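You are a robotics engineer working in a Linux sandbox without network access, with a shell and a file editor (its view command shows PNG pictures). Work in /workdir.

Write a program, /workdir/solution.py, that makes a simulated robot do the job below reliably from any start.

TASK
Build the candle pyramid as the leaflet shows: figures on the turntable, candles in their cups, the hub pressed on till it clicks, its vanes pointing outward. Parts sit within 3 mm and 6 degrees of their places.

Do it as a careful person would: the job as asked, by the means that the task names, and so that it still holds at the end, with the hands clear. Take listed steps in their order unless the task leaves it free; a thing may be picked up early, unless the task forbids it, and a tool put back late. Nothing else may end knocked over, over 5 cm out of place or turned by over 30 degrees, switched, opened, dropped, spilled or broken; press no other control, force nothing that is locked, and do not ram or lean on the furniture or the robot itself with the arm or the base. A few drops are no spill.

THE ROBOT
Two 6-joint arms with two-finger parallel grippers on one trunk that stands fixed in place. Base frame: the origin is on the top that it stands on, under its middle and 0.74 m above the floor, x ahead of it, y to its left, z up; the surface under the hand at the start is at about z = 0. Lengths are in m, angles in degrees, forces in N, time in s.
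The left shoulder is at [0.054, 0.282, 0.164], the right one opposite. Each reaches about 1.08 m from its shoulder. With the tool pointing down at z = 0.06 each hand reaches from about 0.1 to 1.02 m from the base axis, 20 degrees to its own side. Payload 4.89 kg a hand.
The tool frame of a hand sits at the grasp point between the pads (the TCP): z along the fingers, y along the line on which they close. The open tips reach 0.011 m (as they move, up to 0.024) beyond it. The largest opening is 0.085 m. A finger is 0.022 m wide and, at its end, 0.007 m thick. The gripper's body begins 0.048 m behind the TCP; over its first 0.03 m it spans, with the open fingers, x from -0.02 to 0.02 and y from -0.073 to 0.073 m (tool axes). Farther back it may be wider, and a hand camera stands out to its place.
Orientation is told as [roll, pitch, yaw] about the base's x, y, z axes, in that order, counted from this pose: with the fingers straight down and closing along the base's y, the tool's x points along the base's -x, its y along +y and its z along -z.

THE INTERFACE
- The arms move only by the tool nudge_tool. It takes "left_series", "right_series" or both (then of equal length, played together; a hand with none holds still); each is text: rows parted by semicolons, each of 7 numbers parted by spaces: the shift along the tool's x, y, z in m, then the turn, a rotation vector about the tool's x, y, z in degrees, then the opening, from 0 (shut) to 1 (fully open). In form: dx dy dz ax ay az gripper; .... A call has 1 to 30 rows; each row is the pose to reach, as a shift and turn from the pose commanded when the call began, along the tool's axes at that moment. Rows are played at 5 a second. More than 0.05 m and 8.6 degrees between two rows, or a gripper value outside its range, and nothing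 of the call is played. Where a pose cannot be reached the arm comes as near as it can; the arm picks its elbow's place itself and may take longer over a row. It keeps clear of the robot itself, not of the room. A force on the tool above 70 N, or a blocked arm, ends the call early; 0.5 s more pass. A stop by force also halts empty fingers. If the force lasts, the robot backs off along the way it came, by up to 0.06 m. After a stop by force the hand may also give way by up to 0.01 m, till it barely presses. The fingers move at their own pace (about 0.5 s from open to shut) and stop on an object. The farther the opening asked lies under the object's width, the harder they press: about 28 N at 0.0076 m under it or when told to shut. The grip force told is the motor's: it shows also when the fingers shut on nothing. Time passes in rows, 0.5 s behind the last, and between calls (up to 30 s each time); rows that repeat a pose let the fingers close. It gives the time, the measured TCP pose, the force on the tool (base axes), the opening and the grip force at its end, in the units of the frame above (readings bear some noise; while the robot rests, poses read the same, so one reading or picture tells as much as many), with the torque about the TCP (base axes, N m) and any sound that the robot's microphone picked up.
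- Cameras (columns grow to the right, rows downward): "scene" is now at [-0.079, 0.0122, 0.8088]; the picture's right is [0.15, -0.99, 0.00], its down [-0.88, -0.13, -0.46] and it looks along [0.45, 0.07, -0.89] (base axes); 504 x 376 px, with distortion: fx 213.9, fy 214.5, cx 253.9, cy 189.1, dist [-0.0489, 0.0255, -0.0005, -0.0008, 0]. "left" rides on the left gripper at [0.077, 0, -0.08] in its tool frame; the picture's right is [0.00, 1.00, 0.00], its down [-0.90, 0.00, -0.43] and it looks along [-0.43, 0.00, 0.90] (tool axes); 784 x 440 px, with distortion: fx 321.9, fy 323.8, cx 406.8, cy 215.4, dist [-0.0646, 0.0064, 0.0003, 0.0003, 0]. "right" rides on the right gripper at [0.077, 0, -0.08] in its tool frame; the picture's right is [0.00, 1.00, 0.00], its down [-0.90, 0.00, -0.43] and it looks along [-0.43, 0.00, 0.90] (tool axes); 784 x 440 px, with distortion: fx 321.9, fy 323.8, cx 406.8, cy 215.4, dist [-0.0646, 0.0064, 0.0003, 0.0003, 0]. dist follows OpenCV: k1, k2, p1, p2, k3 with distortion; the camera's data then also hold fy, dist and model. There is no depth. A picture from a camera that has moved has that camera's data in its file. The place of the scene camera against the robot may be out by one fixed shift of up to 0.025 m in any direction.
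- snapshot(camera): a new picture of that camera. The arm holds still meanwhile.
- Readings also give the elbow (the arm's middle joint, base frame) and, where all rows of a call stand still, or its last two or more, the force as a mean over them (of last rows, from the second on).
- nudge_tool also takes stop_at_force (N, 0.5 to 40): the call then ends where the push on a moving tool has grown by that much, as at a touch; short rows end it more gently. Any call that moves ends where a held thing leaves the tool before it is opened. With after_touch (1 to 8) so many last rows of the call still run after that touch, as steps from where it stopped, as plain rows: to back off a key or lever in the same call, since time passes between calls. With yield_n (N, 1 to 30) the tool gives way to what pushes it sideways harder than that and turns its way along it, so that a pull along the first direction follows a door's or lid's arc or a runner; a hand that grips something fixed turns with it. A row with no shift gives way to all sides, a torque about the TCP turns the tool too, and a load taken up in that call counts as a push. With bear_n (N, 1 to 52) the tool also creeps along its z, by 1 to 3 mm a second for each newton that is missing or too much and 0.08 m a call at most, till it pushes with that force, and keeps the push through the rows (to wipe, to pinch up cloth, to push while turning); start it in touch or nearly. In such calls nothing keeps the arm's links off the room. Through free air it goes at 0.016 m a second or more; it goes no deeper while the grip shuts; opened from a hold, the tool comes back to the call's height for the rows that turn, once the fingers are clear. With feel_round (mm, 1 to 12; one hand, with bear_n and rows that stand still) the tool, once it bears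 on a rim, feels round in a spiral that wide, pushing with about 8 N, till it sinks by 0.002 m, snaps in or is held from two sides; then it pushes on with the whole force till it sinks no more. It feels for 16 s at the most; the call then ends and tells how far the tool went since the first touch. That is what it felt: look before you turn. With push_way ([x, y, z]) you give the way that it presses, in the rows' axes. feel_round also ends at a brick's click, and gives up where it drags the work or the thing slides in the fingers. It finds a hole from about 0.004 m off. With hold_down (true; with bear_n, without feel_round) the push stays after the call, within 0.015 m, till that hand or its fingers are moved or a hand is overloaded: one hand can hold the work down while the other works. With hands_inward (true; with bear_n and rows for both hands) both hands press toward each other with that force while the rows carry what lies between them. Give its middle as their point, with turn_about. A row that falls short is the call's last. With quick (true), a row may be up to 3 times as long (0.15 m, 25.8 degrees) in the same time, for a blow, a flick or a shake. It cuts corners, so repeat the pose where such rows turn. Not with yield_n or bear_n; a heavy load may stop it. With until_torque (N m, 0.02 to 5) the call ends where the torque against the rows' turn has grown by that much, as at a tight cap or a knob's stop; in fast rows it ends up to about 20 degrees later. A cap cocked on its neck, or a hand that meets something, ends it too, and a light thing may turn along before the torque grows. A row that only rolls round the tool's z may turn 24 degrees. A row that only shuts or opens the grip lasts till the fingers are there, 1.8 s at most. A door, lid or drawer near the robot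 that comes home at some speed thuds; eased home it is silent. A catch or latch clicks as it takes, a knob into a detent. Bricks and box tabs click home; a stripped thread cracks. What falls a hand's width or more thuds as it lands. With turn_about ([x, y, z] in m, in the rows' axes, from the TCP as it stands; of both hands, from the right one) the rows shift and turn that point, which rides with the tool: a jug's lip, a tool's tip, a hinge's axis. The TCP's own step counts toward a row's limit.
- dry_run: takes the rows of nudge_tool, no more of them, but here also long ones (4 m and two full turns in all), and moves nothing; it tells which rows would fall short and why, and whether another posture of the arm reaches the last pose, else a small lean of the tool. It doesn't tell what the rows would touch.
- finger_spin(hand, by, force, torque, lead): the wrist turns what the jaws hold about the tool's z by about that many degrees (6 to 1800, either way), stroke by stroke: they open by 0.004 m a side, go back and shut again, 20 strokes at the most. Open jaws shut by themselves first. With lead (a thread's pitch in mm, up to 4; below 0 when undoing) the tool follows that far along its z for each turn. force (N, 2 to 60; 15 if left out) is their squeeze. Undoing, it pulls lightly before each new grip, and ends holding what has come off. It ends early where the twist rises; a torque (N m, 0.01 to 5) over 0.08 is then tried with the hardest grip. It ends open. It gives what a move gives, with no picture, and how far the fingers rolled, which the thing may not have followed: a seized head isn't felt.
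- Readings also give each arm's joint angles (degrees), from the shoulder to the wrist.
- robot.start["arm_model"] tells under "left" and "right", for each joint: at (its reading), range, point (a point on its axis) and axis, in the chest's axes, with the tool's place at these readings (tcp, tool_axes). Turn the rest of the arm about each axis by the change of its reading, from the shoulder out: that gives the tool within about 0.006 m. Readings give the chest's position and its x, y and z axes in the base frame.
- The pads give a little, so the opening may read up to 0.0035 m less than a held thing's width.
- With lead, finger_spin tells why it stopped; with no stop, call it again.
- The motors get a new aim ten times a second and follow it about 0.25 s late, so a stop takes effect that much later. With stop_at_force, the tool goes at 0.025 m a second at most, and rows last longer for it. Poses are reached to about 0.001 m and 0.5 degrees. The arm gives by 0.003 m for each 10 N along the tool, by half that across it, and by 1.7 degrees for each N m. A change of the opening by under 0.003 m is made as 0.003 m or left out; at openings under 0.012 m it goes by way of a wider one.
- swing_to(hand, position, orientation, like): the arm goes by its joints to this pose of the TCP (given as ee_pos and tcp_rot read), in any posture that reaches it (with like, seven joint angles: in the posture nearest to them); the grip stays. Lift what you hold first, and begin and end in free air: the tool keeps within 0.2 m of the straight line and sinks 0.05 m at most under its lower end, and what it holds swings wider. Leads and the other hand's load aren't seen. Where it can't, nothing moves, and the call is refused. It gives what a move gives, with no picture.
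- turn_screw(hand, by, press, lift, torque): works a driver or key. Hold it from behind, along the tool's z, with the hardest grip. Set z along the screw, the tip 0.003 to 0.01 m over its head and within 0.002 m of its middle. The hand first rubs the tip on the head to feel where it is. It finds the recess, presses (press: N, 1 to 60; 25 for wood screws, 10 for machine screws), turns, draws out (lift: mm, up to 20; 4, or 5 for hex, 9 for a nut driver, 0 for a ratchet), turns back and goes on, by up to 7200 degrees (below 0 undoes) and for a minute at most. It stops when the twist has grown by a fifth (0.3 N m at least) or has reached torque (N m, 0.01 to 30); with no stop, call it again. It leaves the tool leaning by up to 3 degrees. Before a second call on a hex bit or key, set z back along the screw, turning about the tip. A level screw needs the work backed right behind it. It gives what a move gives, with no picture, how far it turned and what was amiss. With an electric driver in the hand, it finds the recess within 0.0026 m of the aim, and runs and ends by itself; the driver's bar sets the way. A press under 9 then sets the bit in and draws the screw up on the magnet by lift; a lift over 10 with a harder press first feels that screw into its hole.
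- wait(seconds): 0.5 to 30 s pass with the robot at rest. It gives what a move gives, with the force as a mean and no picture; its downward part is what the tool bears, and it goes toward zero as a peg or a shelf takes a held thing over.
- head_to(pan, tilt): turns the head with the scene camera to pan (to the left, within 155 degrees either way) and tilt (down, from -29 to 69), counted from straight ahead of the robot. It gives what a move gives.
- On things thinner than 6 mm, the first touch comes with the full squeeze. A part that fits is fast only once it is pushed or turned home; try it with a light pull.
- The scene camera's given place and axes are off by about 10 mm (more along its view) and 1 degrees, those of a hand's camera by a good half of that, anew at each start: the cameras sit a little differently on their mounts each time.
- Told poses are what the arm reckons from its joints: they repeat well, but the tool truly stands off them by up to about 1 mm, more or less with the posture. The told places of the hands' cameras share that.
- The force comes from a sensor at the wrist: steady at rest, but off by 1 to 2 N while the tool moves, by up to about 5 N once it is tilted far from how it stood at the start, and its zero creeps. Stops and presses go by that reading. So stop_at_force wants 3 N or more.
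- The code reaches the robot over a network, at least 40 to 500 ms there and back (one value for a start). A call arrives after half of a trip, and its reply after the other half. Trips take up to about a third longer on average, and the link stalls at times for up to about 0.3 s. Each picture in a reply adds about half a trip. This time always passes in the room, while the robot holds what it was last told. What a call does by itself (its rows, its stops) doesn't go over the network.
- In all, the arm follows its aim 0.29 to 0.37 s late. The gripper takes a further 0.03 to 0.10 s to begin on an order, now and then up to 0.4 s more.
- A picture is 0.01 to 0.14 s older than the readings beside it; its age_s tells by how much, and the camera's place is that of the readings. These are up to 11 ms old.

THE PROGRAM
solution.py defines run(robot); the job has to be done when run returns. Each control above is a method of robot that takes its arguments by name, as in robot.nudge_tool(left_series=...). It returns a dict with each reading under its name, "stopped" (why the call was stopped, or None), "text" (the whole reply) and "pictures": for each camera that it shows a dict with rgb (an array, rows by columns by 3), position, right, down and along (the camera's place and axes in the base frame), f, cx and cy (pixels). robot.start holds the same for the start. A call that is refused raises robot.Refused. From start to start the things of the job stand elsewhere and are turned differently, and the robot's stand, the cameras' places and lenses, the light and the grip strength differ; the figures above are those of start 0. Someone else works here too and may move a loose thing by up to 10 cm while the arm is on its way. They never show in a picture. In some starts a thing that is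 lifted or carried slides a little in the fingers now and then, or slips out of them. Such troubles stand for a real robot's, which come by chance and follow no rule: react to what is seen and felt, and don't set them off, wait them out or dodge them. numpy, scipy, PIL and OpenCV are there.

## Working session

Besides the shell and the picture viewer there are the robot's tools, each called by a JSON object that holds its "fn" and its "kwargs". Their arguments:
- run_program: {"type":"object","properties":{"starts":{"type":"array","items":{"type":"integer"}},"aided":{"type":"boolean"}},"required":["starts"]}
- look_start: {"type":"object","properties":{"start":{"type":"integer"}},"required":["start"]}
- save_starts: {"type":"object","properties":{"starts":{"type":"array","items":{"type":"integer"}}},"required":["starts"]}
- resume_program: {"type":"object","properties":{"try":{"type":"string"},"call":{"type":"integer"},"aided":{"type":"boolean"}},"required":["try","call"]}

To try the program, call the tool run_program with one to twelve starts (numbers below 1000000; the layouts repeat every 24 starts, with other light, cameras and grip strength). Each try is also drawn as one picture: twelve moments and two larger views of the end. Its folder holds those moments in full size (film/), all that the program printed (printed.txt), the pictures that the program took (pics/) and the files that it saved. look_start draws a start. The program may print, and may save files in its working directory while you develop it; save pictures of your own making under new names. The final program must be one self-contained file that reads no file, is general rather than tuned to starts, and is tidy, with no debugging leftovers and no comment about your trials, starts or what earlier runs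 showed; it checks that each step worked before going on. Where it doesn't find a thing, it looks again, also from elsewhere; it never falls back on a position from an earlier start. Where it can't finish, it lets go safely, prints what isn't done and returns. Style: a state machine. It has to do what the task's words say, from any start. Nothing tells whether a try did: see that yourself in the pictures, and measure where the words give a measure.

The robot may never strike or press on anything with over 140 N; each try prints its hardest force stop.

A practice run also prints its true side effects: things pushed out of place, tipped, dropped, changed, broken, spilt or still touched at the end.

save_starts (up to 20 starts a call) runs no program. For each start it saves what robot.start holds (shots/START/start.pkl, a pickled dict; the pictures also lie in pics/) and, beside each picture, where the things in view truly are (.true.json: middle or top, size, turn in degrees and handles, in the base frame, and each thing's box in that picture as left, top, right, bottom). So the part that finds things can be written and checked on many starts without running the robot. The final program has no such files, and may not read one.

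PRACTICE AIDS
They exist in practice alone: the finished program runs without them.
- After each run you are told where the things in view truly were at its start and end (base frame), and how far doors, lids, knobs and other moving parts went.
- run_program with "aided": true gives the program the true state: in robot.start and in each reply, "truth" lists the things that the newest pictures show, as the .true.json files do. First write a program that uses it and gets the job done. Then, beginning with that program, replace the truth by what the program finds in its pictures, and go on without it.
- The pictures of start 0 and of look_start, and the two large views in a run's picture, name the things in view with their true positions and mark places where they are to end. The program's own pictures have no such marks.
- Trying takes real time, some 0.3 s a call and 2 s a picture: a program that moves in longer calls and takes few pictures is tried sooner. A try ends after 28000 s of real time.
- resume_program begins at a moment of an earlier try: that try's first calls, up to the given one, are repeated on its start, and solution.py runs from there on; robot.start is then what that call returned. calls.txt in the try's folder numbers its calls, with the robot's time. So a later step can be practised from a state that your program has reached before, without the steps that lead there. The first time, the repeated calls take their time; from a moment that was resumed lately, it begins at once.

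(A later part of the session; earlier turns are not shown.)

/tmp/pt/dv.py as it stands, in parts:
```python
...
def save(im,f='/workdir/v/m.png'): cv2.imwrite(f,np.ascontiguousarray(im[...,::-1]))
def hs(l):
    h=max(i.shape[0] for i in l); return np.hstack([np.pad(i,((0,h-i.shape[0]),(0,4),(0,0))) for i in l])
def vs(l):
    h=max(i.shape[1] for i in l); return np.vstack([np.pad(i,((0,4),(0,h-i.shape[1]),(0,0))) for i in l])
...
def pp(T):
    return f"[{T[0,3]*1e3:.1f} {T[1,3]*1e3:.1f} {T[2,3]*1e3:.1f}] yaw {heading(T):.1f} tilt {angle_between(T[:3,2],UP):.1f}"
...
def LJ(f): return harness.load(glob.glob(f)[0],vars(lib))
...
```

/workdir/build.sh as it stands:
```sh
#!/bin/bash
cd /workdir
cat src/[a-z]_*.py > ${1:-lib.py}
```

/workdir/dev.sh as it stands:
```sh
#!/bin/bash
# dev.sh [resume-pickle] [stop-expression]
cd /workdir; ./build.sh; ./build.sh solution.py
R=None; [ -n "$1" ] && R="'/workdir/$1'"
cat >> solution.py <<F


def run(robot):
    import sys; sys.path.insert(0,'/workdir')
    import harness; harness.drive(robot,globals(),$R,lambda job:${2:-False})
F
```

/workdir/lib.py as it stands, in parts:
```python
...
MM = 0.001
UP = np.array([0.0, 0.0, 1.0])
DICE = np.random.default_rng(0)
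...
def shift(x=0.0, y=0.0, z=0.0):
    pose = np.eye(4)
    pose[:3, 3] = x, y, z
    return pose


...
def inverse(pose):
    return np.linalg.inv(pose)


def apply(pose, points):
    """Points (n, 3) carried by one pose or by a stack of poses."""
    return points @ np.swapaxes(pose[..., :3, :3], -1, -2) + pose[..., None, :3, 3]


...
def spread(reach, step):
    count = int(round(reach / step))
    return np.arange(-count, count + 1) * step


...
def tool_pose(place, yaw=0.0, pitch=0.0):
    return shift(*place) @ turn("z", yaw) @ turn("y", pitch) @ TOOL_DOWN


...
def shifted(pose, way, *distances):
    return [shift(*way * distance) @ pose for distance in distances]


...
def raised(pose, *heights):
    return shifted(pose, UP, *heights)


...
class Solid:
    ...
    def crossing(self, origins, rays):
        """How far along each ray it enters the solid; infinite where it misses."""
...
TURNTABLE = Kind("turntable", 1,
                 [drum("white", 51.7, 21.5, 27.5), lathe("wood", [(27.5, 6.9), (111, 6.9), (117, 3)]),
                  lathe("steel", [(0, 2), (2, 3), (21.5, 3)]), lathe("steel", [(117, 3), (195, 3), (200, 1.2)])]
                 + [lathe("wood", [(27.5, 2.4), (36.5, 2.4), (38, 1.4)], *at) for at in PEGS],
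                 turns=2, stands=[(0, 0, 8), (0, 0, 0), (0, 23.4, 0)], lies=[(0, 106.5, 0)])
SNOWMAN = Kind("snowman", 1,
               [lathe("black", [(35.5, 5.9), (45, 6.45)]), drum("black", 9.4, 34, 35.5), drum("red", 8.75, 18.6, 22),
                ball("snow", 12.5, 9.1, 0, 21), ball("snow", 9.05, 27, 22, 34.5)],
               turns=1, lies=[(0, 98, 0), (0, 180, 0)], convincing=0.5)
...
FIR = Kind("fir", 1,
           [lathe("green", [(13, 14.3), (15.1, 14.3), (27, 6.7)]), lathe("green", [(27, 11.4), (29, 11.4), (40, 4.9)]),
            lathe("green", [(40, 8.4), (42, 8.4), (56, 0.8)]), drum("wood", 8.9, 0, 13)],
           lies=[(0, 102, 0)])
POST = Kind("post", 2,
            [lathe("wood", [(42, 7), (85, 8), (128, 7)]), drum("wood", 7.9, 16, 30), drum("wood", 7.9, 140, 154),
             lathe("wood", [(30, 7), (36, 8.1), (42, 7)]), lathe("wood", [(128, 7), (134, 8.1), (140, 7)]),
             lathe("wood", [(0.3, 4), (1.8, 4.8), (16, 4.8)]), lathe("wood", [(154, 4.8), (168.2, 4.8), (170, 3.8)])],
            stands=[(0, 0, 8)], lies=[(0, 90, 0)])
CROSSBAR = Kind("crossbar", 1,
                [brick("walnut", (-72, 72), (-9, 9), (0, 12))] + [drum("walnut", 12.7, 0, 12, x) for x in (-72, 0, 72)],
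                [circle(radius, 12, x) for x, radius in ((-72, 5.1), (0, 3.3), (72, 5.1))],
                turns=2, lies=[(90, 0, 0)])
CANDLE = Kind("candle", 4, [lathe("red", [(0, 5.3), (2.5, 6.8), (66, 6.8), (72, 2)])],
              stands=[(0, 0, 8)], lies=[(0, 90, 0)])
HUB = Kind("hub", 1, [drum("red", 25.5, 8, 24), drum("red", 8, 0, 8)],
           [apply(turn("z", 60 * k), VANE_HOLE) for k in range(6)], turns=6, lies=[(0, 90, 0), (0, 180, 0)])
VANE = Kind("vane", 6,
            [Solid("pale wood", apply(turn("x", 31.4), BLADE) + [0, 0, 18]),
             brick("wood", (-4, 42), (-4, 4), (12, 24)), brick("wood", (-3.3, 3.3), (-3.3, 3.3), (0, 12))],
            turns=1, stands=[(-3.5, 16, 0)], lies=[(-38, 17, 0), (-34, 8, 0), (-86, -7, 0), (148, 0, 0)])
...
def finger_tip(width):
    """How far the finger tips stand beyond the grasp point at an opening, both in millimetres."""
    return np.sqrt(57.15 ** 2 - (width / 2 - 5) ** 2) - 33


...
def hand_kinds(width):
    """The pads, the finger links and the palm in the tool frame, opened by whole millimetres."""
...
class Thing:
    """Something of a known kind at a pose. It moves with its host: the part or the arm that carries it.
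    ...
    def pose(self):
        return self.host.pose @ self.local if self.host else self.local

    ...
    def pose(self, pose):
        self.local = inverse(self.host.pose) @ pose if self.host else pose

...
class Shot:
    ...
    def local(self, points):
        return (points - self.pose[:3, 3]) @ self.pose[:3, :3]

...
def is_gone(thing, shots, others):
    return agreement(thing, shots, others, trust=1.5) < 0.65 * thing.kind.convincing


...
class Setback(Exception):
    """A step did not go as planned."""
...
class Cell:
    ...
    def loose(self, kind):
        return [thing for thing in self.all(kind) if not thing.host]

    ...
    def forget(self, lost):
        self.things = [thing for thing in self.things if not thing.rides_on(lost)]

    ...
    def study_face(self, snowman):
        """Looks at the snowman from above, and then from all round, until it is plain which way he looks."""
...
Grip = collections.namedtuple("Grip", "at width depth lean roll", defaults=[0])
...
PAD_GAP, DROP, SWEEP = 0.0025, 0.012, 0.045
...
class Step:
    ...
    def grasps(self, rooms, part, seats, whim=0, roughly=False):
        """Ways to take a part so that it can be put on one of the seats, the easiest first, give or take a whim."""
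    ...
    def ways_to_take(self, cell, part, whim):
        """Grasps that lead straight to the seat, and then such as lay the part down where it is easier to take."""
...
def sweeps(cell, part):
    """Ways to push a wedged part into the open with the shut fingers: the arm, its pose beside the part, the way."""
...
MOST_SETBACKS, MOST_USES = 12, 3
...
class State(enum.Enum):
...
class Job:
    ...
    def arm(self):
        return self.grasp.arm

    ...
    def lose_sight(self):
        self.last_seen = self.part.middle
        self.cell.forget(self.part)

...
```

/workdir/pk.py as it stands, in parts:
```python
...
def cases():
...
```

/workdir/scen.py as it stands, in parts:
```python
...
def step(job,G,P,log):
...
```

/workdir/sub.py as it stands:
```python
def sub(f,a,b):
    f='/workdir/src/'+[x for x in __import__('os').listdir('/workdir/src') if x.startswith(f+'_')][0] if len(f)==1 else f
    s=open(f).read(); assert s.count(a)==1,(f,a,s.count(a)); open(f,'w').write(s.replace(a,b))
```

```bash
cd /workdir; cat top.py; sed -n 1,113p src/b_shapes.py; sed -n 119,135p src/b_shapes.py; sed -n 147,212p src/b_shapes.py
```

```text
from dv import *
import harness
K=harness.kinds(vars(lib))
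COL={'pale wood':(230,200,140),'wood':(190,150,90),'walnut':(100,60,30),'brass':(220,190,40),'white':(250,250,250),'snow':(230,230,255),'steel':(120,120,140),'black':(0,0,0),'red':(220,0,0),'green':(0,140,0)}
def top(things,area,caps=(),s=620,label=''):
    im=np.full((int(.95*s),int(1.4*s),3),200,np.uint8)
    f=lambda p:np.int32(np.c_[(0.7-p[:,1])*s,(0.8-p[:,0])*s])
    cv2.rectangle(im,*map(tuple,f(area).tolist()),(170,200,160),-1)
    for x in np.arange(-.1,.8,.1): cv2.line(im,*map(tuple,f(np.array([[x,-1],[x,1]])).tolist()),(150,170,150))
    for x in np.arange(-.7,.8,.1): cv2.line(im,*map(tuple,f(np.array([[-1,x],[1,x]])).tolist()),(150,170,150))
    S=sorted([(apply(t.pose,so.corners),so.colour) for t in things for so in t.kind.solids],key=lambda a:a[0][:,2].max())
    for P,c in S:
        h=cv2.convexHull(f(P)); cv2.fillPoly(im,[h],COL[c]); cv2.polylines(im,[h],True,(60,60,60))
    for y in (.282,-.282): cv2.circle(im,tuple(f(np.array([[.054,y]]))[0].tolist()),2,(0,0,255),-1)
    for a,b,r in caps:
        P=np.concatenate([circle(r*1e3,0)*1e-3+e for e in (a,b)]); cv2.polylines(im,[cv2.convexHull(f(P))],True,(0,60,200))
    cv2.putText(im,label,(5,20),0,.7,(0,0,0),2)
    return im
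if __name__=='__main__':
    I=[]
    for L in sys.argv[1:]:
        W,A=pickle.load(open(f'v/world{L}.pkl','rb')); st=pickle.load(open(f'shots/{L}/start.pkl','rb'))
        caps=[]
        for side in ('left','right'):
            l=Linkage(st['arm_model'][side],np.array(st['chest position'])); caps+=[(a[0],b[0],r) for a,b,r in l.capsules(l.joints(tool_pose(np.array([.45,-.35,.58])*l.mirror)[None])[0])[:2]]
        I.append(top([Thing(K[n],p) for n,p in W],A,caps,s=450,label=L))
    save(vs([hs(I[i:i+3]) for i in range(0,len(I),3)]))
def local(things,part,extra=(),s=1500,r=.125,label=''):
    im=np.full((int(2*r*s),int(2*r*s),3),(170,200,160),np.uint8); m=part.middle
    f=lambda p:np.int32(np.c_[(m[1]+r-p[:,1])*s,(m[0]+r-p[:,0])*s])
    S=sorted([(apply(t.pose,so.corners),so.colour) for t in things for so in t.kind.solids if t is not part],key=lambda a:a[0][:,2].max())
    for P,c in S:
        h=cv2.convexHull(f(P))
        if P[:,2].min()<.1 and P[:,2].max()<.25: cv2.fillPoly(im,[h],COL[c])
        cv2.polylines(im,[h],True,(60,60,60))
    for so in part.kind.solids: h=cv2.convexHull(f(apply(part.pose,so.corners))); cv2.fillPoly(im,[h],(255,0,255)); cv2.polylines(im,[h],True,(60,60,60))
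    for t in extra:
        for so in t.kind.solids: cv2.polylines(im,[cv2.convexHull(f(apply(t.pose,so.corners)))],True,(0,0,255))
    cv2.putText(im,label,(5,20),0,.6,(0,0,0),2); return im

# ---------------------------------------------------------------- shapes of the parts

def thinned(points, spacing):
    """The first of the points in each cell of a grid."""
    cells = np.floor(points[:, :3] / spacing) @ [1.0, 1e4, 1e8]
    return points[np.unique(cells, return_index=True)[1]]


class Solid:
    """A convex piece of one colour, given by its corners in millimetres."""

    def __init__(self, colour, corners):
        hull = ConvexHull(np.array(corners, float) * MM)
        self.colour = colour
        self.corners = hull.points[hull.vertices]
        self.planes = np.unique(hull.equations.round(6), axis=0)
        self.low, self.high = self.corners.min(0), self.corners.max(0)
        self.middle = (self.low + self.high) / 2
        self.area, self.faces = hull.area, hull.points[hull.simplices]

    def skin(self):
        """Points all over the surface."""
        spacing = np.clip(np.sqrt(self.area) / 14, 0.005, 0.018)
        count = int(length(self.high - self.low) / spacing) + 2
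        shares = np.array([(i, j, count - i - j) for i in range(count + 1) for j in range(count + 1 - i)]) / count
        return thinned(np.r_[self.corners, (shares @ self.faces).reshape(-1, 3)], spacing)

    def distance(self, points):
        result = length(np.maximum(np.abs(points - self.middle) - (self.high - self.low) / 2, 0.0))
        if len(self.planes) > 6:
            near = result < 0.03
            result[near] = np.maximum(result[near], (points[near] @ self.planes[:, :3].T + self.planes[:, 3]).max(1))
        return result

    def crossing(self, origins, rays):
        """How far along each ray it enters the solid; infinite where it misses."""
        depth = origins @ self.planes[:, :3].T + self.planes[:, 3] + 0.15 * MM
        rate = rays @ self.planes[:, :3].T + 1e-12
        enter = np.where(rate < 0, -depth / rate, 0.0).max(1)
        leave = np.where(rate > 0, -depth / rate, np.inf).min(1)
        return np.where((0 < enter) & (enter < leave), enter, np.inf)


def circle(radius, z, x=0.0, y=0.0):
    count = int(np.clip(2 * radius, 16, 64))
    angles = np.arange(count) * 2 * np.pi / count
    radius *= 1 + (np.pi / count) ** 2 / 4
    return np.c_[x + radius * np.cos(angles), y + radius * np.sin(angles), np.full(count, z)]


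def lathe(colour, profile, x=0.0, y=0.0):
    """A turned solid from (height, radius) pairs."""
    return Solid(colour, np.concatenate([circle(radius, z, x, y) for z, radius in profile]))


def drum(colour, radius, low, high, x=0.0, y=0.0):
    return lathe(colour, [(low, radius), (high, radius)], x, y)


def ball(colour, radius, centre, low, high):
    angles = np.linspace(*np.arcsin((np.array([low, high]) - centre) / radius), 8)
    return lathe(colour, zip(centre + radius * np.sin(angles), radius * np.cos(angles)))


def brick(colour, *ranges):
    return Solid(colour, list(itertools.product(*ranges)))


class Kind:
    """What a thing looks like. Its first solid is the one that is looked for first.

    rims are edges on its flat faces, anticlockwise as seen from outside. turns tells in how many
    ways it looks the same about its z axis (0: round). stands are the ways in which it is laid
    out and lies those in which it may come to rest after a fall: (roll, pitch, millimetres up).
    """

    def __init__(self, name, count, solids, rims=(), turns=0, stands=((0, 0, 0),), lies=(), convincing=0.58):
        self.name, self.count, self.solids, self.turns, self.convincing = name, count, solids, turns, convincing
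        self.rims = [np.array(rim) * MM for rim in rims]
        self.corners = np.concatenate([solid.corners for solid in solids])
        self.middle = (self.corners.min(0) + self.corners.max(0)) / 2
        self.radius = length(self.corners - self.middle).max()
        self.stands, self.lies = ([self.resting(*way) for way in ways] for ways in (stands, lies))

    def skin(self):
        return np.concatenate([solid.skin() for solid in self.solids])

    def resting(self, roll, pitch, height):
        pose = turn("y", pitch) @ turn("x", roll)
        return shift(z=height * MM - apply(pose, self.corners)[:, 2].min()) @ pose


CUPS = [(x, y) for x in (55.15, -55.15) for y in (55.15, -55.15)]
SOCKETS = [(72.0, 0.0), (-72.0, 0.0)]
PEGS = [(0.0, -33.0), (0.0, 33.0)]
VANE_HOLE = np.array([[3.6, 3.6, 0], [-3.6, 3.6, 0], [-3.6, -3.6, 0], [3.6, -3.6, 0]]) + [17.5, 0, 24]
BLADE = np.array([[x, side * y, z] for x, y in ((32, 7.6), (91, 19.3), (98, 16.1), (101.7, 9.9))
                  for side in (-1, 1) for z in (-1, 1)])

BASE = Kind("base", 1,
            [lathe("walnut", [(0, 96), (12, 96), (16, 92)]), drum("brass", 10.1, 16, 34)]
            + [drum("brass", 10.6, 16, 29, *at) for at in CUPS]
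            + [drum("wood", 11.1, 16, 32, *at) for at in SOCKETS],
            [circle(radius, 34) for radius in (10.1, 2.8)]
            + [circle(radius, 29, *at) for at in CUPS for radius in (10.6, 6.9)]
            + [circle(radius, 32, *at) for at in SOCKETS for radius in (11.1, 4.8)], turns=2)
TURNTABLE = Kind("turntable", 1,
                 [drum("white", 51.7, 21.5, 27.5), lathe("wood", [(27.5, 6.9), (111, 6.9), (117, 3)]),
                  lathe("steel", [(0, 2), (2, 3), (21.5, 3)]), lathe("steel", [(117, 3), (195, 3), (200, 1.2)])]
                 + [lathe("wood", [(27.5, 2.4), (36.5, 2.4), (38, 1.4)], *at) for at in PEGS],
                 turns=2, stands=[(0, 0, 8), (0, 0, 0), (0, 23.4, 0)], lies=[(0, 106.5, 0)])
FIR = Kind("fir", 1,
           [lathe("green", [(13, 14.3), (15.1, 14.3), (27, 6.7)]), lathe("green", [(27, 11.4), (29, 11.4), (40, 4.9)]),
            lathe("green", [(40, 8.4), (42, 8.4), (56, 0.8)]), drum("wood", 8.9, 0, 13)],
           lies=[(0, 102, 0)])
POST = Kind("post", 2,
            [lathe("wood", [(42, 7), (85, 8), (128, 7)]), drum("wood", 7.9, 16, 30), drum("wood", 7.9, 140, 154),
             lathe("wood", [(30, 7), (36, 8.1), (42, 7)]), lathe("wood", [(128, 7), (134, 8.1), (140, 7)]),
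             lathe("wood", [(0.3, 4), (1.8, 4.8), (16, 4.8)]), lathe("wood", [(154, 4.8), (168.2, 4.8), (170, 3.8)])],
            stands=[(0, 0, 8)], lies=[(0, 90, 0)])
CROSSBAR = Kind("crossbar", 1,
                [brick("walnut", (-72, 72), (-9, 9), (0, 12))] + [drum("walnut", 12.7, 0, 12, x) for x in (-72, 0, 72)],
                [circle(radius, 12, x) for x, radius in ((-72, 5.1), (0, 3.3), (72, 5.1))],
                turns=2, lies=[(90, 0, 0)])
CANDLE = Kind("candle", 4, [lathe("red", [(0, 5.3), (2.5, 6.8), (66, 6.8), (72, 2)])],
              stands=[(0, 0, 8)], lies=[(0, 90, 0)])
HUB = Kind("hub", 1, [drum("red", 25.5, 8, 24), drum("red", 8, 0, 8)],
           [apply(turn("z", 60 * k), VANE_HOLE) for k in range(6)], turns=6, lies=[(0, 90, 0), (0, 180, 0)])
MAST = Kind("mast", 1,
            [drum("black", 56, 0, 42), brick("black", (-38, 38), (-38, 38), (42, 89)),
             brick("black", (-130, 72), (-27, 27), (89, 108)), drum("black", 105, 720, 880, -125),
             Solid("black", np.r_[circle(24, 108, -3), circle(35, 730, -150)])])
PALM = Kind("palm", 2, [brick("black", (back, front), (-y, y), (low, high)) for back, front, y, low, high in (
    (-20, 20, 70, -80, -48), (-34, 34, 44, -100, -78), (-55, -30, 18, -125, -82),
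    (62, 102, 20, -120, -78), (30, 80, 20, -130, -96))] + [drum("black", 41, -260, -100)])


def finger_tip(width):
    """How far the finger tips stand beyond the grasp point at an opening, both in millimetres."""
    return np.sqrt(57.15 ** 2 - (width / 2 - 5) ** 2) - 33


@functools.lru_cache(None)
def hand_kinds(width):
    """The pads, the finger links and the palm in the tool frame, opened by whole millimetres."""
    half, tip = width / 2, finger_tip(width)
    pads = [(11, half, half + 7.5, tip - 5, tip), (11, half, half + 14, tip - 37, tip - 5)]
    links = [(17, half + 1, half + 32, tip - 54, tip - 37), (19.5, min(half + 3, 12), min(half + 52, 73), -80, tip - 54)]
    return [Kind("fingers", 2, [brick("black", (-x, x), (side * near, side * far), (low, high))
                                for x, near, far, low, high in bricks for side in (-1, 1)])
            for bricks in (pads, links)] + [PALM]


def nearest_alike(kind, pose, near):
    """Of the poses in which a thing looks as it does at one, the nearest to another."""
    if not kind.turns:
        return aligned(near, pose)
    return max((pose @ spin for spin in spins(kind.turns)), key=lambda each: each[:3, 0] @ near[:3, 0])


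class Thing:
    """Something of a known kind at a pose. It moves with its host: the part or the arm that carries it.

    Once it is built in, rest is how it sits on its host when nothing pushes it.
    """

    def __init__(self, kind, pose):
        self.kind, self.local = kind, pose
        self.host = self.rest = None

    @property
    def pose(self):
        return self.host.pose @ self.local if self.host else self.local

    @pose.setter
    def pose(self, pose):
        self.local = inverse(self.host.pose) @ pose if self.host else pose

    def attach(self, host):
        self.host, self.pose = host, self.pose

    def rides_on(self, other):
        return self is other or isinstance(self.host, Thing) and self.host.rides_on(other)

    @property
    def middle(self):
        return point(self.pose, self.kind.middle)

    @property
    def frame(self):
        """The axes in which its doubt is told."""
        return shift(*self.pose[:3, 3]) @ turn("z", heading(self.pose))
```

```bash
cd /workdir; cat > e.py <<'E'
from sub import sub
sub('j','''            onward = State.RECOVER if self.setbacks[self.step] < MOST_SETBACKS else State.SET_DOWN
            self.state = {State.SET_DOWN: State.FINISH, State.FINISH: State.DONE}.get(self.state, onward)
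''','''            if self.state is State.FINISH:
                self.state = State.DONE
            elif self.setbacks[self.step] < MOST_SETBACKS:
                self.state = State.RECOVER
            else:
                self.state = State.FINISH if self.state is State.SET_DOWN else State.SET_DOWN
''')
sub('j','''        self.part = self.cell.loose(self.step.kind)[0]
        if self.part.kind is SNOWMAN and not self.cell.study_face(self.part):
            self.lose_sight()
            raise Setback("the snowman's face is not seen")
        return State.APPROACH
''','''        self.part = self.cell.loose(self.step.kind)[0]
        self.front_known = self.part.kind is not SNOWMAN or self.cell.study_face(self.part)
        return State.APPROACH
''')
sub('j','''            ways = self.step.ways_to_take(cell, self.part, self.setbacks[self.step] // 2)
            for self.grasp in itertools.islice(ways, 20):
''','''            whim = self.setbacks[self.step] // 2
            direct = self.step.grasps(cell.rooms(self.part), self.part, self.step.seats(cell), whim)
            ways = [direct] * self.front_known + [self.step.detours(cell, self.part, whim)]
            for self.grasp in (grasp for some in ways for grasp in itertools.islice(some, 10)):
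''')
sub('j','''        self.misses = 0
        self.setbacks''','''        self.misses, self.front_known = 0, True
        self.setbacks''')
sub('h','''    def ways_to_take(self, cell, part, whim):
        """Grasps that lead straight to the seat, and then such as lay the part down where it is easier to take."""
        rooms, kind, seats = cell.rooms(part), part.kind, self.seats(cell)
        yield from itertools.islice(self.grasps(rooms, part, seats, whim), 10)
''','''    def detours(self, cell, part, whim):
        """Grasps that lay the part down where it is easier to see and to take."""
        rooms, kind, seats = cell.rooms(part), part.kind, self.seats(cell)
''')
sub('h','''    VANE: [Grip((18, 0, 18), 8, 4, 0), Grip((8, 0, 19), 8, 4, 0), Grip((18, 0, 18), 12, 4, 0, 90)],
''','''    VANE: [Grip((18, 0, 18), 8, 4, 0), Grip((8, 0, 19), 8, 4, 0),
           Grip((18, 0, 18), 12, 4, 0, 90), Grip((18, 0, 18), 15, 4, 0, -129)],
''')
sub('h','''RIGHTING = {VANE: [(-34, 25), (-15, 60), (-15, 80)], HUB: [(0, 0), (0, 55), (0, 90)], CROSSBAR: [(0, 0), (45, 0)],
            SNOWMAN: [(0, 0), (0, 98)], FIR: [(0, 102)], TURNTABLE: [(0, 106.5)], POST: [(0, 90)], CANDLE: [(0, 90)]}
''','''RIGHTING = {VANE: [(-34, 25), (-15, 60), (-45, 60), (-15, 80), (-45, 80)], HUB: [(0, 0), (0, 55), (0, 90)],
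            CROSSBAR: [(0, 0), (45, 0)], SNOWMAN: [(0, 0), (0, 98)], FIR: [(0, 102)], TURNTABLE: [(0, 106.5)],
            POST: [(0, 90)], CANDLE: [(0, 90)]}
''')
sub('h','''    for way, pitch, place, yaw in itertools.product(ways[:8], (0, -25, 25, -50), places, spread(180, 30)[1:]):
        tool = tool_pose((0, 0, 0), yaw, pitch) @ shift(z=-finger_tip(0) * MM)
        for depth in (0.012, 0.004):
            lowest = max(PAD_GAP, place[2] - depth) - apply(tool, pads.corners)[:, 2].min()
            far = shift(*(place - 0.2 * way)[:2], lowest) @ tool
            origins, ray = apply(inverse(far), skin - 0.002 * UP), -way[None] @ far[:3, :3]
            gap = min(solid.crossing(origins, ray).min() for solid in pads.solids)
            if 0.16 < gap < 0.2:
                poses = shifted(far, way, *gap + np.linspace(-0.005, SWEEP, 4))
''','''    for way, pitch, place, yaw in itertools.product(ways[:8], (0, -25, 25, -50), places, DICE.permutation(12) * 30):
        tool = tool_pose((0, 0, 0), yaw, pitch) @ shift(z=-finger_tip(0) * MM)
        for depth in (0.02, 0.007):
            lowest = max(PAD_GAP, place[2] - depth) - apply(tool, pads.corners)[:, 2].min()
            far = shift(*(place - 0.2 * way)[:2], lowest) @ tool
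            grazing, firm = (min(solid.crossing(apply(inverse(far), skin + lift * UP), -way[None] @ far[:3, :3]).min()
                                 for solid in pads.solids) for lift in (PAD_GAP, -2 * PAD_GAP))
            if firm < min(0.2, grazing + 0.01):
                poses = shifted(far, way, *np.linspace(grazing - 0.005, firm + SWEEP, 4))
''')
E
python e.py; ./build.sh; grep -n "is_gone" -A8 src/c_vision.py | head -30
cat > t6.py <<'E'
from dv import *
eul=lambda T:np.round(Rotation.from_matrix(T[:3,:3]).as_euler('xyz',degrees=True))
for s,n in ((113,164),(114,277),(116,196),(114,239)):
    j=LJ(f'runs/034_start{s}/job_{n:04d}_APPROACH.pkl'); c=j.cell; p=c.loose(VANE)[0]
    for a in c.arms: a.aim=a.pose=tool_pose(np.array([0.45,-0.35,0.58])*a.linkage.mirror)
    t0=time.time(); g=next(j.step.detours(c,p,0),None)
    print(s,eul(p.pose),g and (g.arm.side,round(g.cost,1),g.width,pp(p.pose@g.pick),eul(g.stopover),pp(g.end@g.tool)),f'{time.time()-t0:.0f}s',flush=True)
E
OMP_NUM_THREADS=1 python t6.py
```

```text
270:def is_gone(thing, shots, others):
271-    return agreement(thing, shots, others, trust=1.5) < 0.65 * thing.kind.convincing
272-
273-
274-def probes(kind, pose):
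275-    """For each colour, points in and beside a thing that show it (weights over 0) or that do not."""
276-    dice, table = np.random.default_rng(0), {}
277-    up = pose[2, :3]
278-    for solid in kind.solids:
113 [129.  -1. 133.] ('right', np.float64(4.6), 0.015, '[226.6 -2.1 27.7] yaw -47.3 tilt 179.5', array([129.,  -1.,   0.]), '[549.0 -432.7 39.2] yaw 180.0 tilt 179.5') 100s
114 [130.  -0.  43.] ('right', np.float64(4.8), 0.015, '[552.6 -449.9 27.2] yaw -136.6 tilt 179.5', array([130.,  -0.,   0.]), '[549.0 -433.1 39.2] yaw 180.0 tilt 178.7') 73s
116 [ 129.   -0. -123.] ('right', np.float64(4.7), 0.015, '[333.7 -136.9 27.6] yaw 56.7 tilt 179.6', array([129.,  -0.,   0.]), '[369.1 -92.8 39.1] yaw 180.0 tilt 179.6') 76s
114 [ 167.   -0. -177.] ('right', np.float64(12.3), 0.008, '[193.0 60.6 32.4] yaw -178.0 tilt 157.6', array([167.,  -0.,  45.]), '[560.2 -443.0 43.1] yaw 39.7 tilt 154.3') 73s
```

```bash
cd /workdir; cat > e.py <<'E'
from sub import sub
sub('h','''RIGHTING = {VANE: [(-34, 25), (-15, 60), (-45, 60), (-15, 80), (-45, 80)], HUB:''','''RIGHTING = {VANE: [(-34, 25), (-15, 60), (-15, 80), (160, 0)], HUB:''')
E
python e.py; ./build.sh; export OMP_NUM_THREADS=1; python t6.py > v/o1.txt 2>&1 &
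cat > t5.py <<'E'
from dv import *
import pk,top
I=[]; eul=lambda T:np.round(Rotation.from_matrix(T[:3,:3]).as_euler('xyz',degrees=True))
def more():
    for s,n in ((115,101),(115,145),(118,195),(118,237),(117,193)):
        f=f'runs/034_start{s}/job_{n:04d}_APPROACH.pkl'; j=LJ(f); c=j.cell
        for a in c.arms: a.aim=a.pose=tool_pose(np.array([0.45,-0.35,0.58])*a.linkage.mirror)
        yield s,f,j,c.loose(j.step.kind)[0]
for s,f,j,p in itertools.chain(more(),pk.cases()):
    c=j.cell
    if s<110 and any(j.step.grasps(c.rooms(p),p,np.array(raised(p.pose,.02,.15,.3)),roughly=True)): continue
    t1=time.time(); d=next(sweeps(c,p),None); ex=[]
    print(s,f[-17:-13],p.kind.name,eul(p.pose),'drag',d and (d[0].side,pp(d[1])),f'{time.time()-t1:.0f}s',flush=True)
    if d: ex=[Thing(hand_kinds(0)[0],d[1]),Thing(hand_kinds(0)[0],d[2])]
    I.append(top.local(c.things,p,ex,s=1100,label=f'{s} {f[-17:-13]}'))
    save(vs([hs(I[i:i+5]) for i in range(0,len(I),5)]))
E
timeout 560 python t5.py; wait; cat v/o1.txt
```

```text
115 0101 vane [ -85.   -7. -141.] drag ('right', '[185.4 -119.8 26.4] yaw -30.0 tilt 180.0') 2s
115 0145 vane [ -85.   -7. -141.] drag ('right', '[221.6 -131.4 26.4] yaw 120.0 tilt 180.0') 0s
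118 0195 candle [ 73.  89. -91.] drag ('right', '[443.6 146.9 26.4] yaw 180.0 tilt 180.0') 13s
118 0237 candle [-89.  77.  88.] drag ('right', '[445.4 124.1 30.5] yaw 180.0 tilt 180.0') 26s
117 0193 fir [ 178.   78. -178.] drag ('right', '[269.1 108.4 26.4] yaw -0.0 tilt 180.0') 0s
94 0161 fir [-141.   75. -157.] drag ('right', '[370.9 99.4 45.6] yaw 30.0 tilt 180.0') 34s
97 0167 fir [ 134.   73. -157.] drag ('right', '[454.0 182.4 26.4] yaw 180.0 tilt 180.0') 40s
102 0300 candle [-82.  80. 131.] drag ('left', '[364.1 -29.5 70.8] yaw 30.0 tilt 130.0') 87s
98 0692 vane [131.   0. -73.] drag ('right', '[337.8 -123.5 26.4] yaw -120.0 tilt 180.0') 2s
101 0770 vane [129.  -1.  86.] drag ('right', '[455.5 -137.2 28.8] yaw -90.0 tilt 155.0') 6s
103 0720 vane [138.  -0.  26.] drag None 133s
113 [129.  -1. 133.] ('right', np.float64(8.3), 0.015, '[228.4 -4.0 27.9] yaw -47.3 tilt 172.0', array([160.,   0.,   0.]), '[546.5 -441.7 36.4] yaw 176.1 tilt 148.2') 60s
114 [130.  -0.  43.] ('right', np.float64(4.8), 0.015, '[552.6 -449.9 27.2] yaw -136.6 tilt 179.5', array([160.,   0.,   0.]), '[549.2 -441.6 36.2] yaw 180.0 tilt 149.0') 50s
116 [ 129.   -0. -123.] ('right', np.float64(4.7), 0.015, '[333.7 -136.9 27.6] yaw 56.7 tilt 179.6', array([160.,   0.,   0.]), '[369.2 -101.6 36.2] yaw 180.0 tilt 149.0') 52s
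114 [ 167.   -0. -177.] ('right', np.float64(12.4), 0.008, '[193.0 60.6 32.4] yaw -178.0 tilt 157.6', array([160.,   0.,  45.]), '[558.5 -441.2 42.3] yaw 36.9 tilt 150.2') 48s
```

View /workdir/v/m.png

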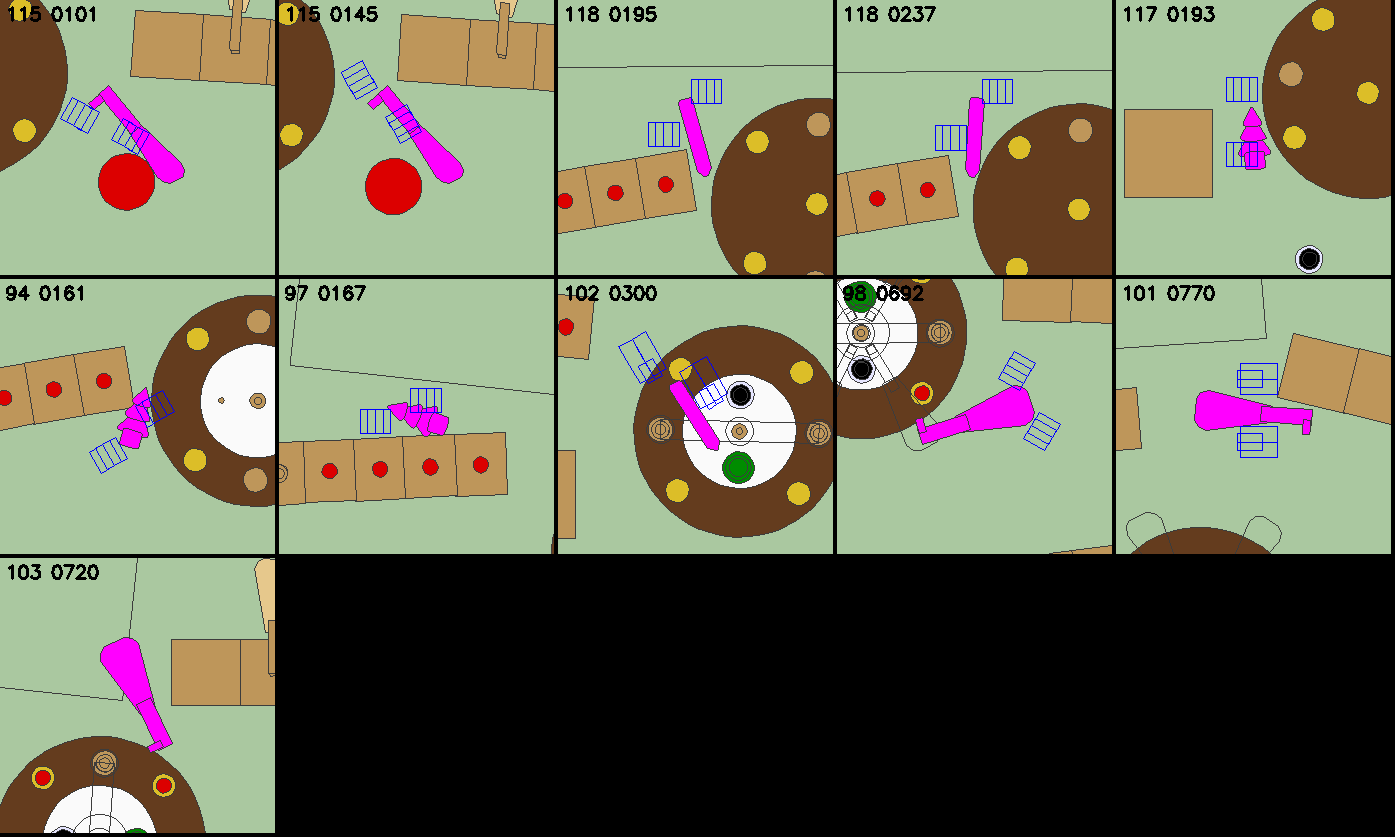

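```bash
cd /workdir; cat > e.py <<'E'
from sub import sub
sub('g','''                if is_gone(snowman, shots[-1:], self.things):
                    break
''','''                if is_gone(snowman, shots[-1:], self.things):
                    self.forget(snowman)
                    raise Setback("the snowman is not where he was")
''')
sub('j','''        self.part = self.cell.loose(self.step.kind)[0]
        self.front_known''','''        self.part = self.cell.loose(self.step.kind)[0]
        self.last_seen = self.part.middle
        self.front_known''')
E
python e.py; mv scen.txt scen.off; ./dev.sh; grep -n "ways_to_take" *.py | grep -v "^final\|^e.py"; cat plan_test.py | head -40; cat pt.sh
```

```text
t2.py:9:    g=next(step.ways_to_take(c,p,0),None)
from dv import *
import harness
K=harness.kinds(vars(lib))
class Fake:
    def __init__(s,st): s.start=pickle.load(open(f'shots/{st%24}/start.pkl','rb'))
rows=[0]
import os; WHY=os.environ.get('WHY')
def play(self,poses,**o):
    self.aim=self.pose=poses[-1]; rows[0]+=len(poses); self.reply=dict(self.reply); self.reply[self.side+'_grip_width']=self.opening or getattr(self,'held',0); return True
Arm.play=play; Arm.can_play=lambda s,p:True
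def test(st,W,area,verbose=True):
    job=Job(Fake(st)); c=job.cell; c.things=[Thing(K[n],p) for n,p in W]; c.area=area; c.floor=0
    for a in c.arms: a.aim=a.pose=tool_pose(np.array([0.48,-0.24,0.58])*a.linkage.mirror)
    out=[]; T=time.time()
    for step in job.steps:
        job.step=step; t=time.time(); rows[0]=0
        try:
            job.approach()
            if job.grasp.stopover is not None:
                out.append(f'{step.kind.name[:4]} STOPOVER c9{job.grasp.cost:.1f}'); job.part.pose=job.grasp.stopover; job.approach()
            t1=time.time()-t; a=job.arm; a.aim=a.pose=job.part.pose@job.grasp.pick; a.held=job.grasp.width; a.open_to(0); job.part.attach(a); a.aim=a.pose=shift(z=LIFT)@a.pose
            job.carry(); w=c.other(a); eye=(w.pose@CAMERA_IN_TOOL)[:3,3]; d=eye-step.seat(c)[:3,3]
            lean=np.degrees(np.arcsin(job.grasp.tool[2,0]))
            out.append(f"{step.kind.name[:4]} {a.side[0]} c{job.grasp.cost:.1f} z{job.grasp.tool[2,3]*1e3:.0f} l{lean:.0f} y{heading(a.pose):.0f} w{length(d)*100:.0f}/{(heading(w.pose)-heading(a.pose))%360:.0f}/{angle_between(d,UP):.0f} {t1:.0f}+{time.time()-t-t1:.0f}s")
            a.aim=a.pose=job.tool_for(step.seat_for(c,job.part)); job.part.attach(c.all(step.host)[0]); a.open_to(a.width+RELEASE_SPARE); a.aim=a.pose=backed_off(a.pose,STANDOFF)[0]
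        except Setback as e:
            out.append(f'{step.kind.name} FAIL {e} {time.time()-t:.0f}s')
            if WHY:
                import why; print(st,step.kind.name,e,[pp(a.pose) for a in c.arms]); job.robot=None
                for a in c.arms: a.robot=None
                open('v/fail.pkl','wb').write(harness.dumps(job,vars(lib))); return
                if job.holding:
                    a=job.arm; room=c.room(a); print('   now',a.side,pp(a.pose),why.why(c,a,room,[a.pose],a.width,c.bodies(a)[3:]),[round(d,2) for d,_ in room.ways_out(a.pose,c.bodies(a))],[why.why(c,a,room,raised(a.pose,h),a.width,c.bodies(a)[3:]) for h in (.05,.1,.18,.26)])
                    tools=[job.tool_for(step.seat(c)@s) for s in spins(step.kind.turns or 24)]
                    for tl in sorted(tools,key=lambda tl:step.placing_cost(room,tl,a.width))[:2]:
                        g=raised(tl,step.depth+HOVER)[0]; print('   goal',pp(g),step.placing_cost(room,tl,a.width),why.why(c,a,room,[g],a.width,c.bodies(a)[3:]),[round(d,2) for d,_ in room.ways_out(g,c.bodies(a))],[why.why(c,a,room,raised(g,h),a.width,c.bodies(a)[3:]) for h in (.05,.1,.18,.26)])
                else:
                    for p in c.loose(step.kind): why.table(c,step,p)
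                return
            loose=sorted([x for x in c.all(step.kind) if not isinstance(x.host,Thing)],key=lambda x:not x.host)
#!/bin/bash
export OMP_NUM_THREADS=1
echo ${@:-$(seq 0 23)} | tr ' ' '\n' | xargs -P 2 -n 1 python plan_test.py > v/o1.txt 2>&1
if [ -n "$WHY" ]; then sed 's/np.float64(\(-\?0\.[0-9][0-9]\?[0-9]\?\)[0-9]*)/\1/g' v/o1.txt | cut -c1-330; else python -c "
for l in open('v/o1.txt'):
    p=l.strip().split(' | '); print(p[0][:40],'|',' | '.join(x for x in p[1:] if 'FAIL' in x or float(x.split()[2][1:])>3.5))"; fi
```

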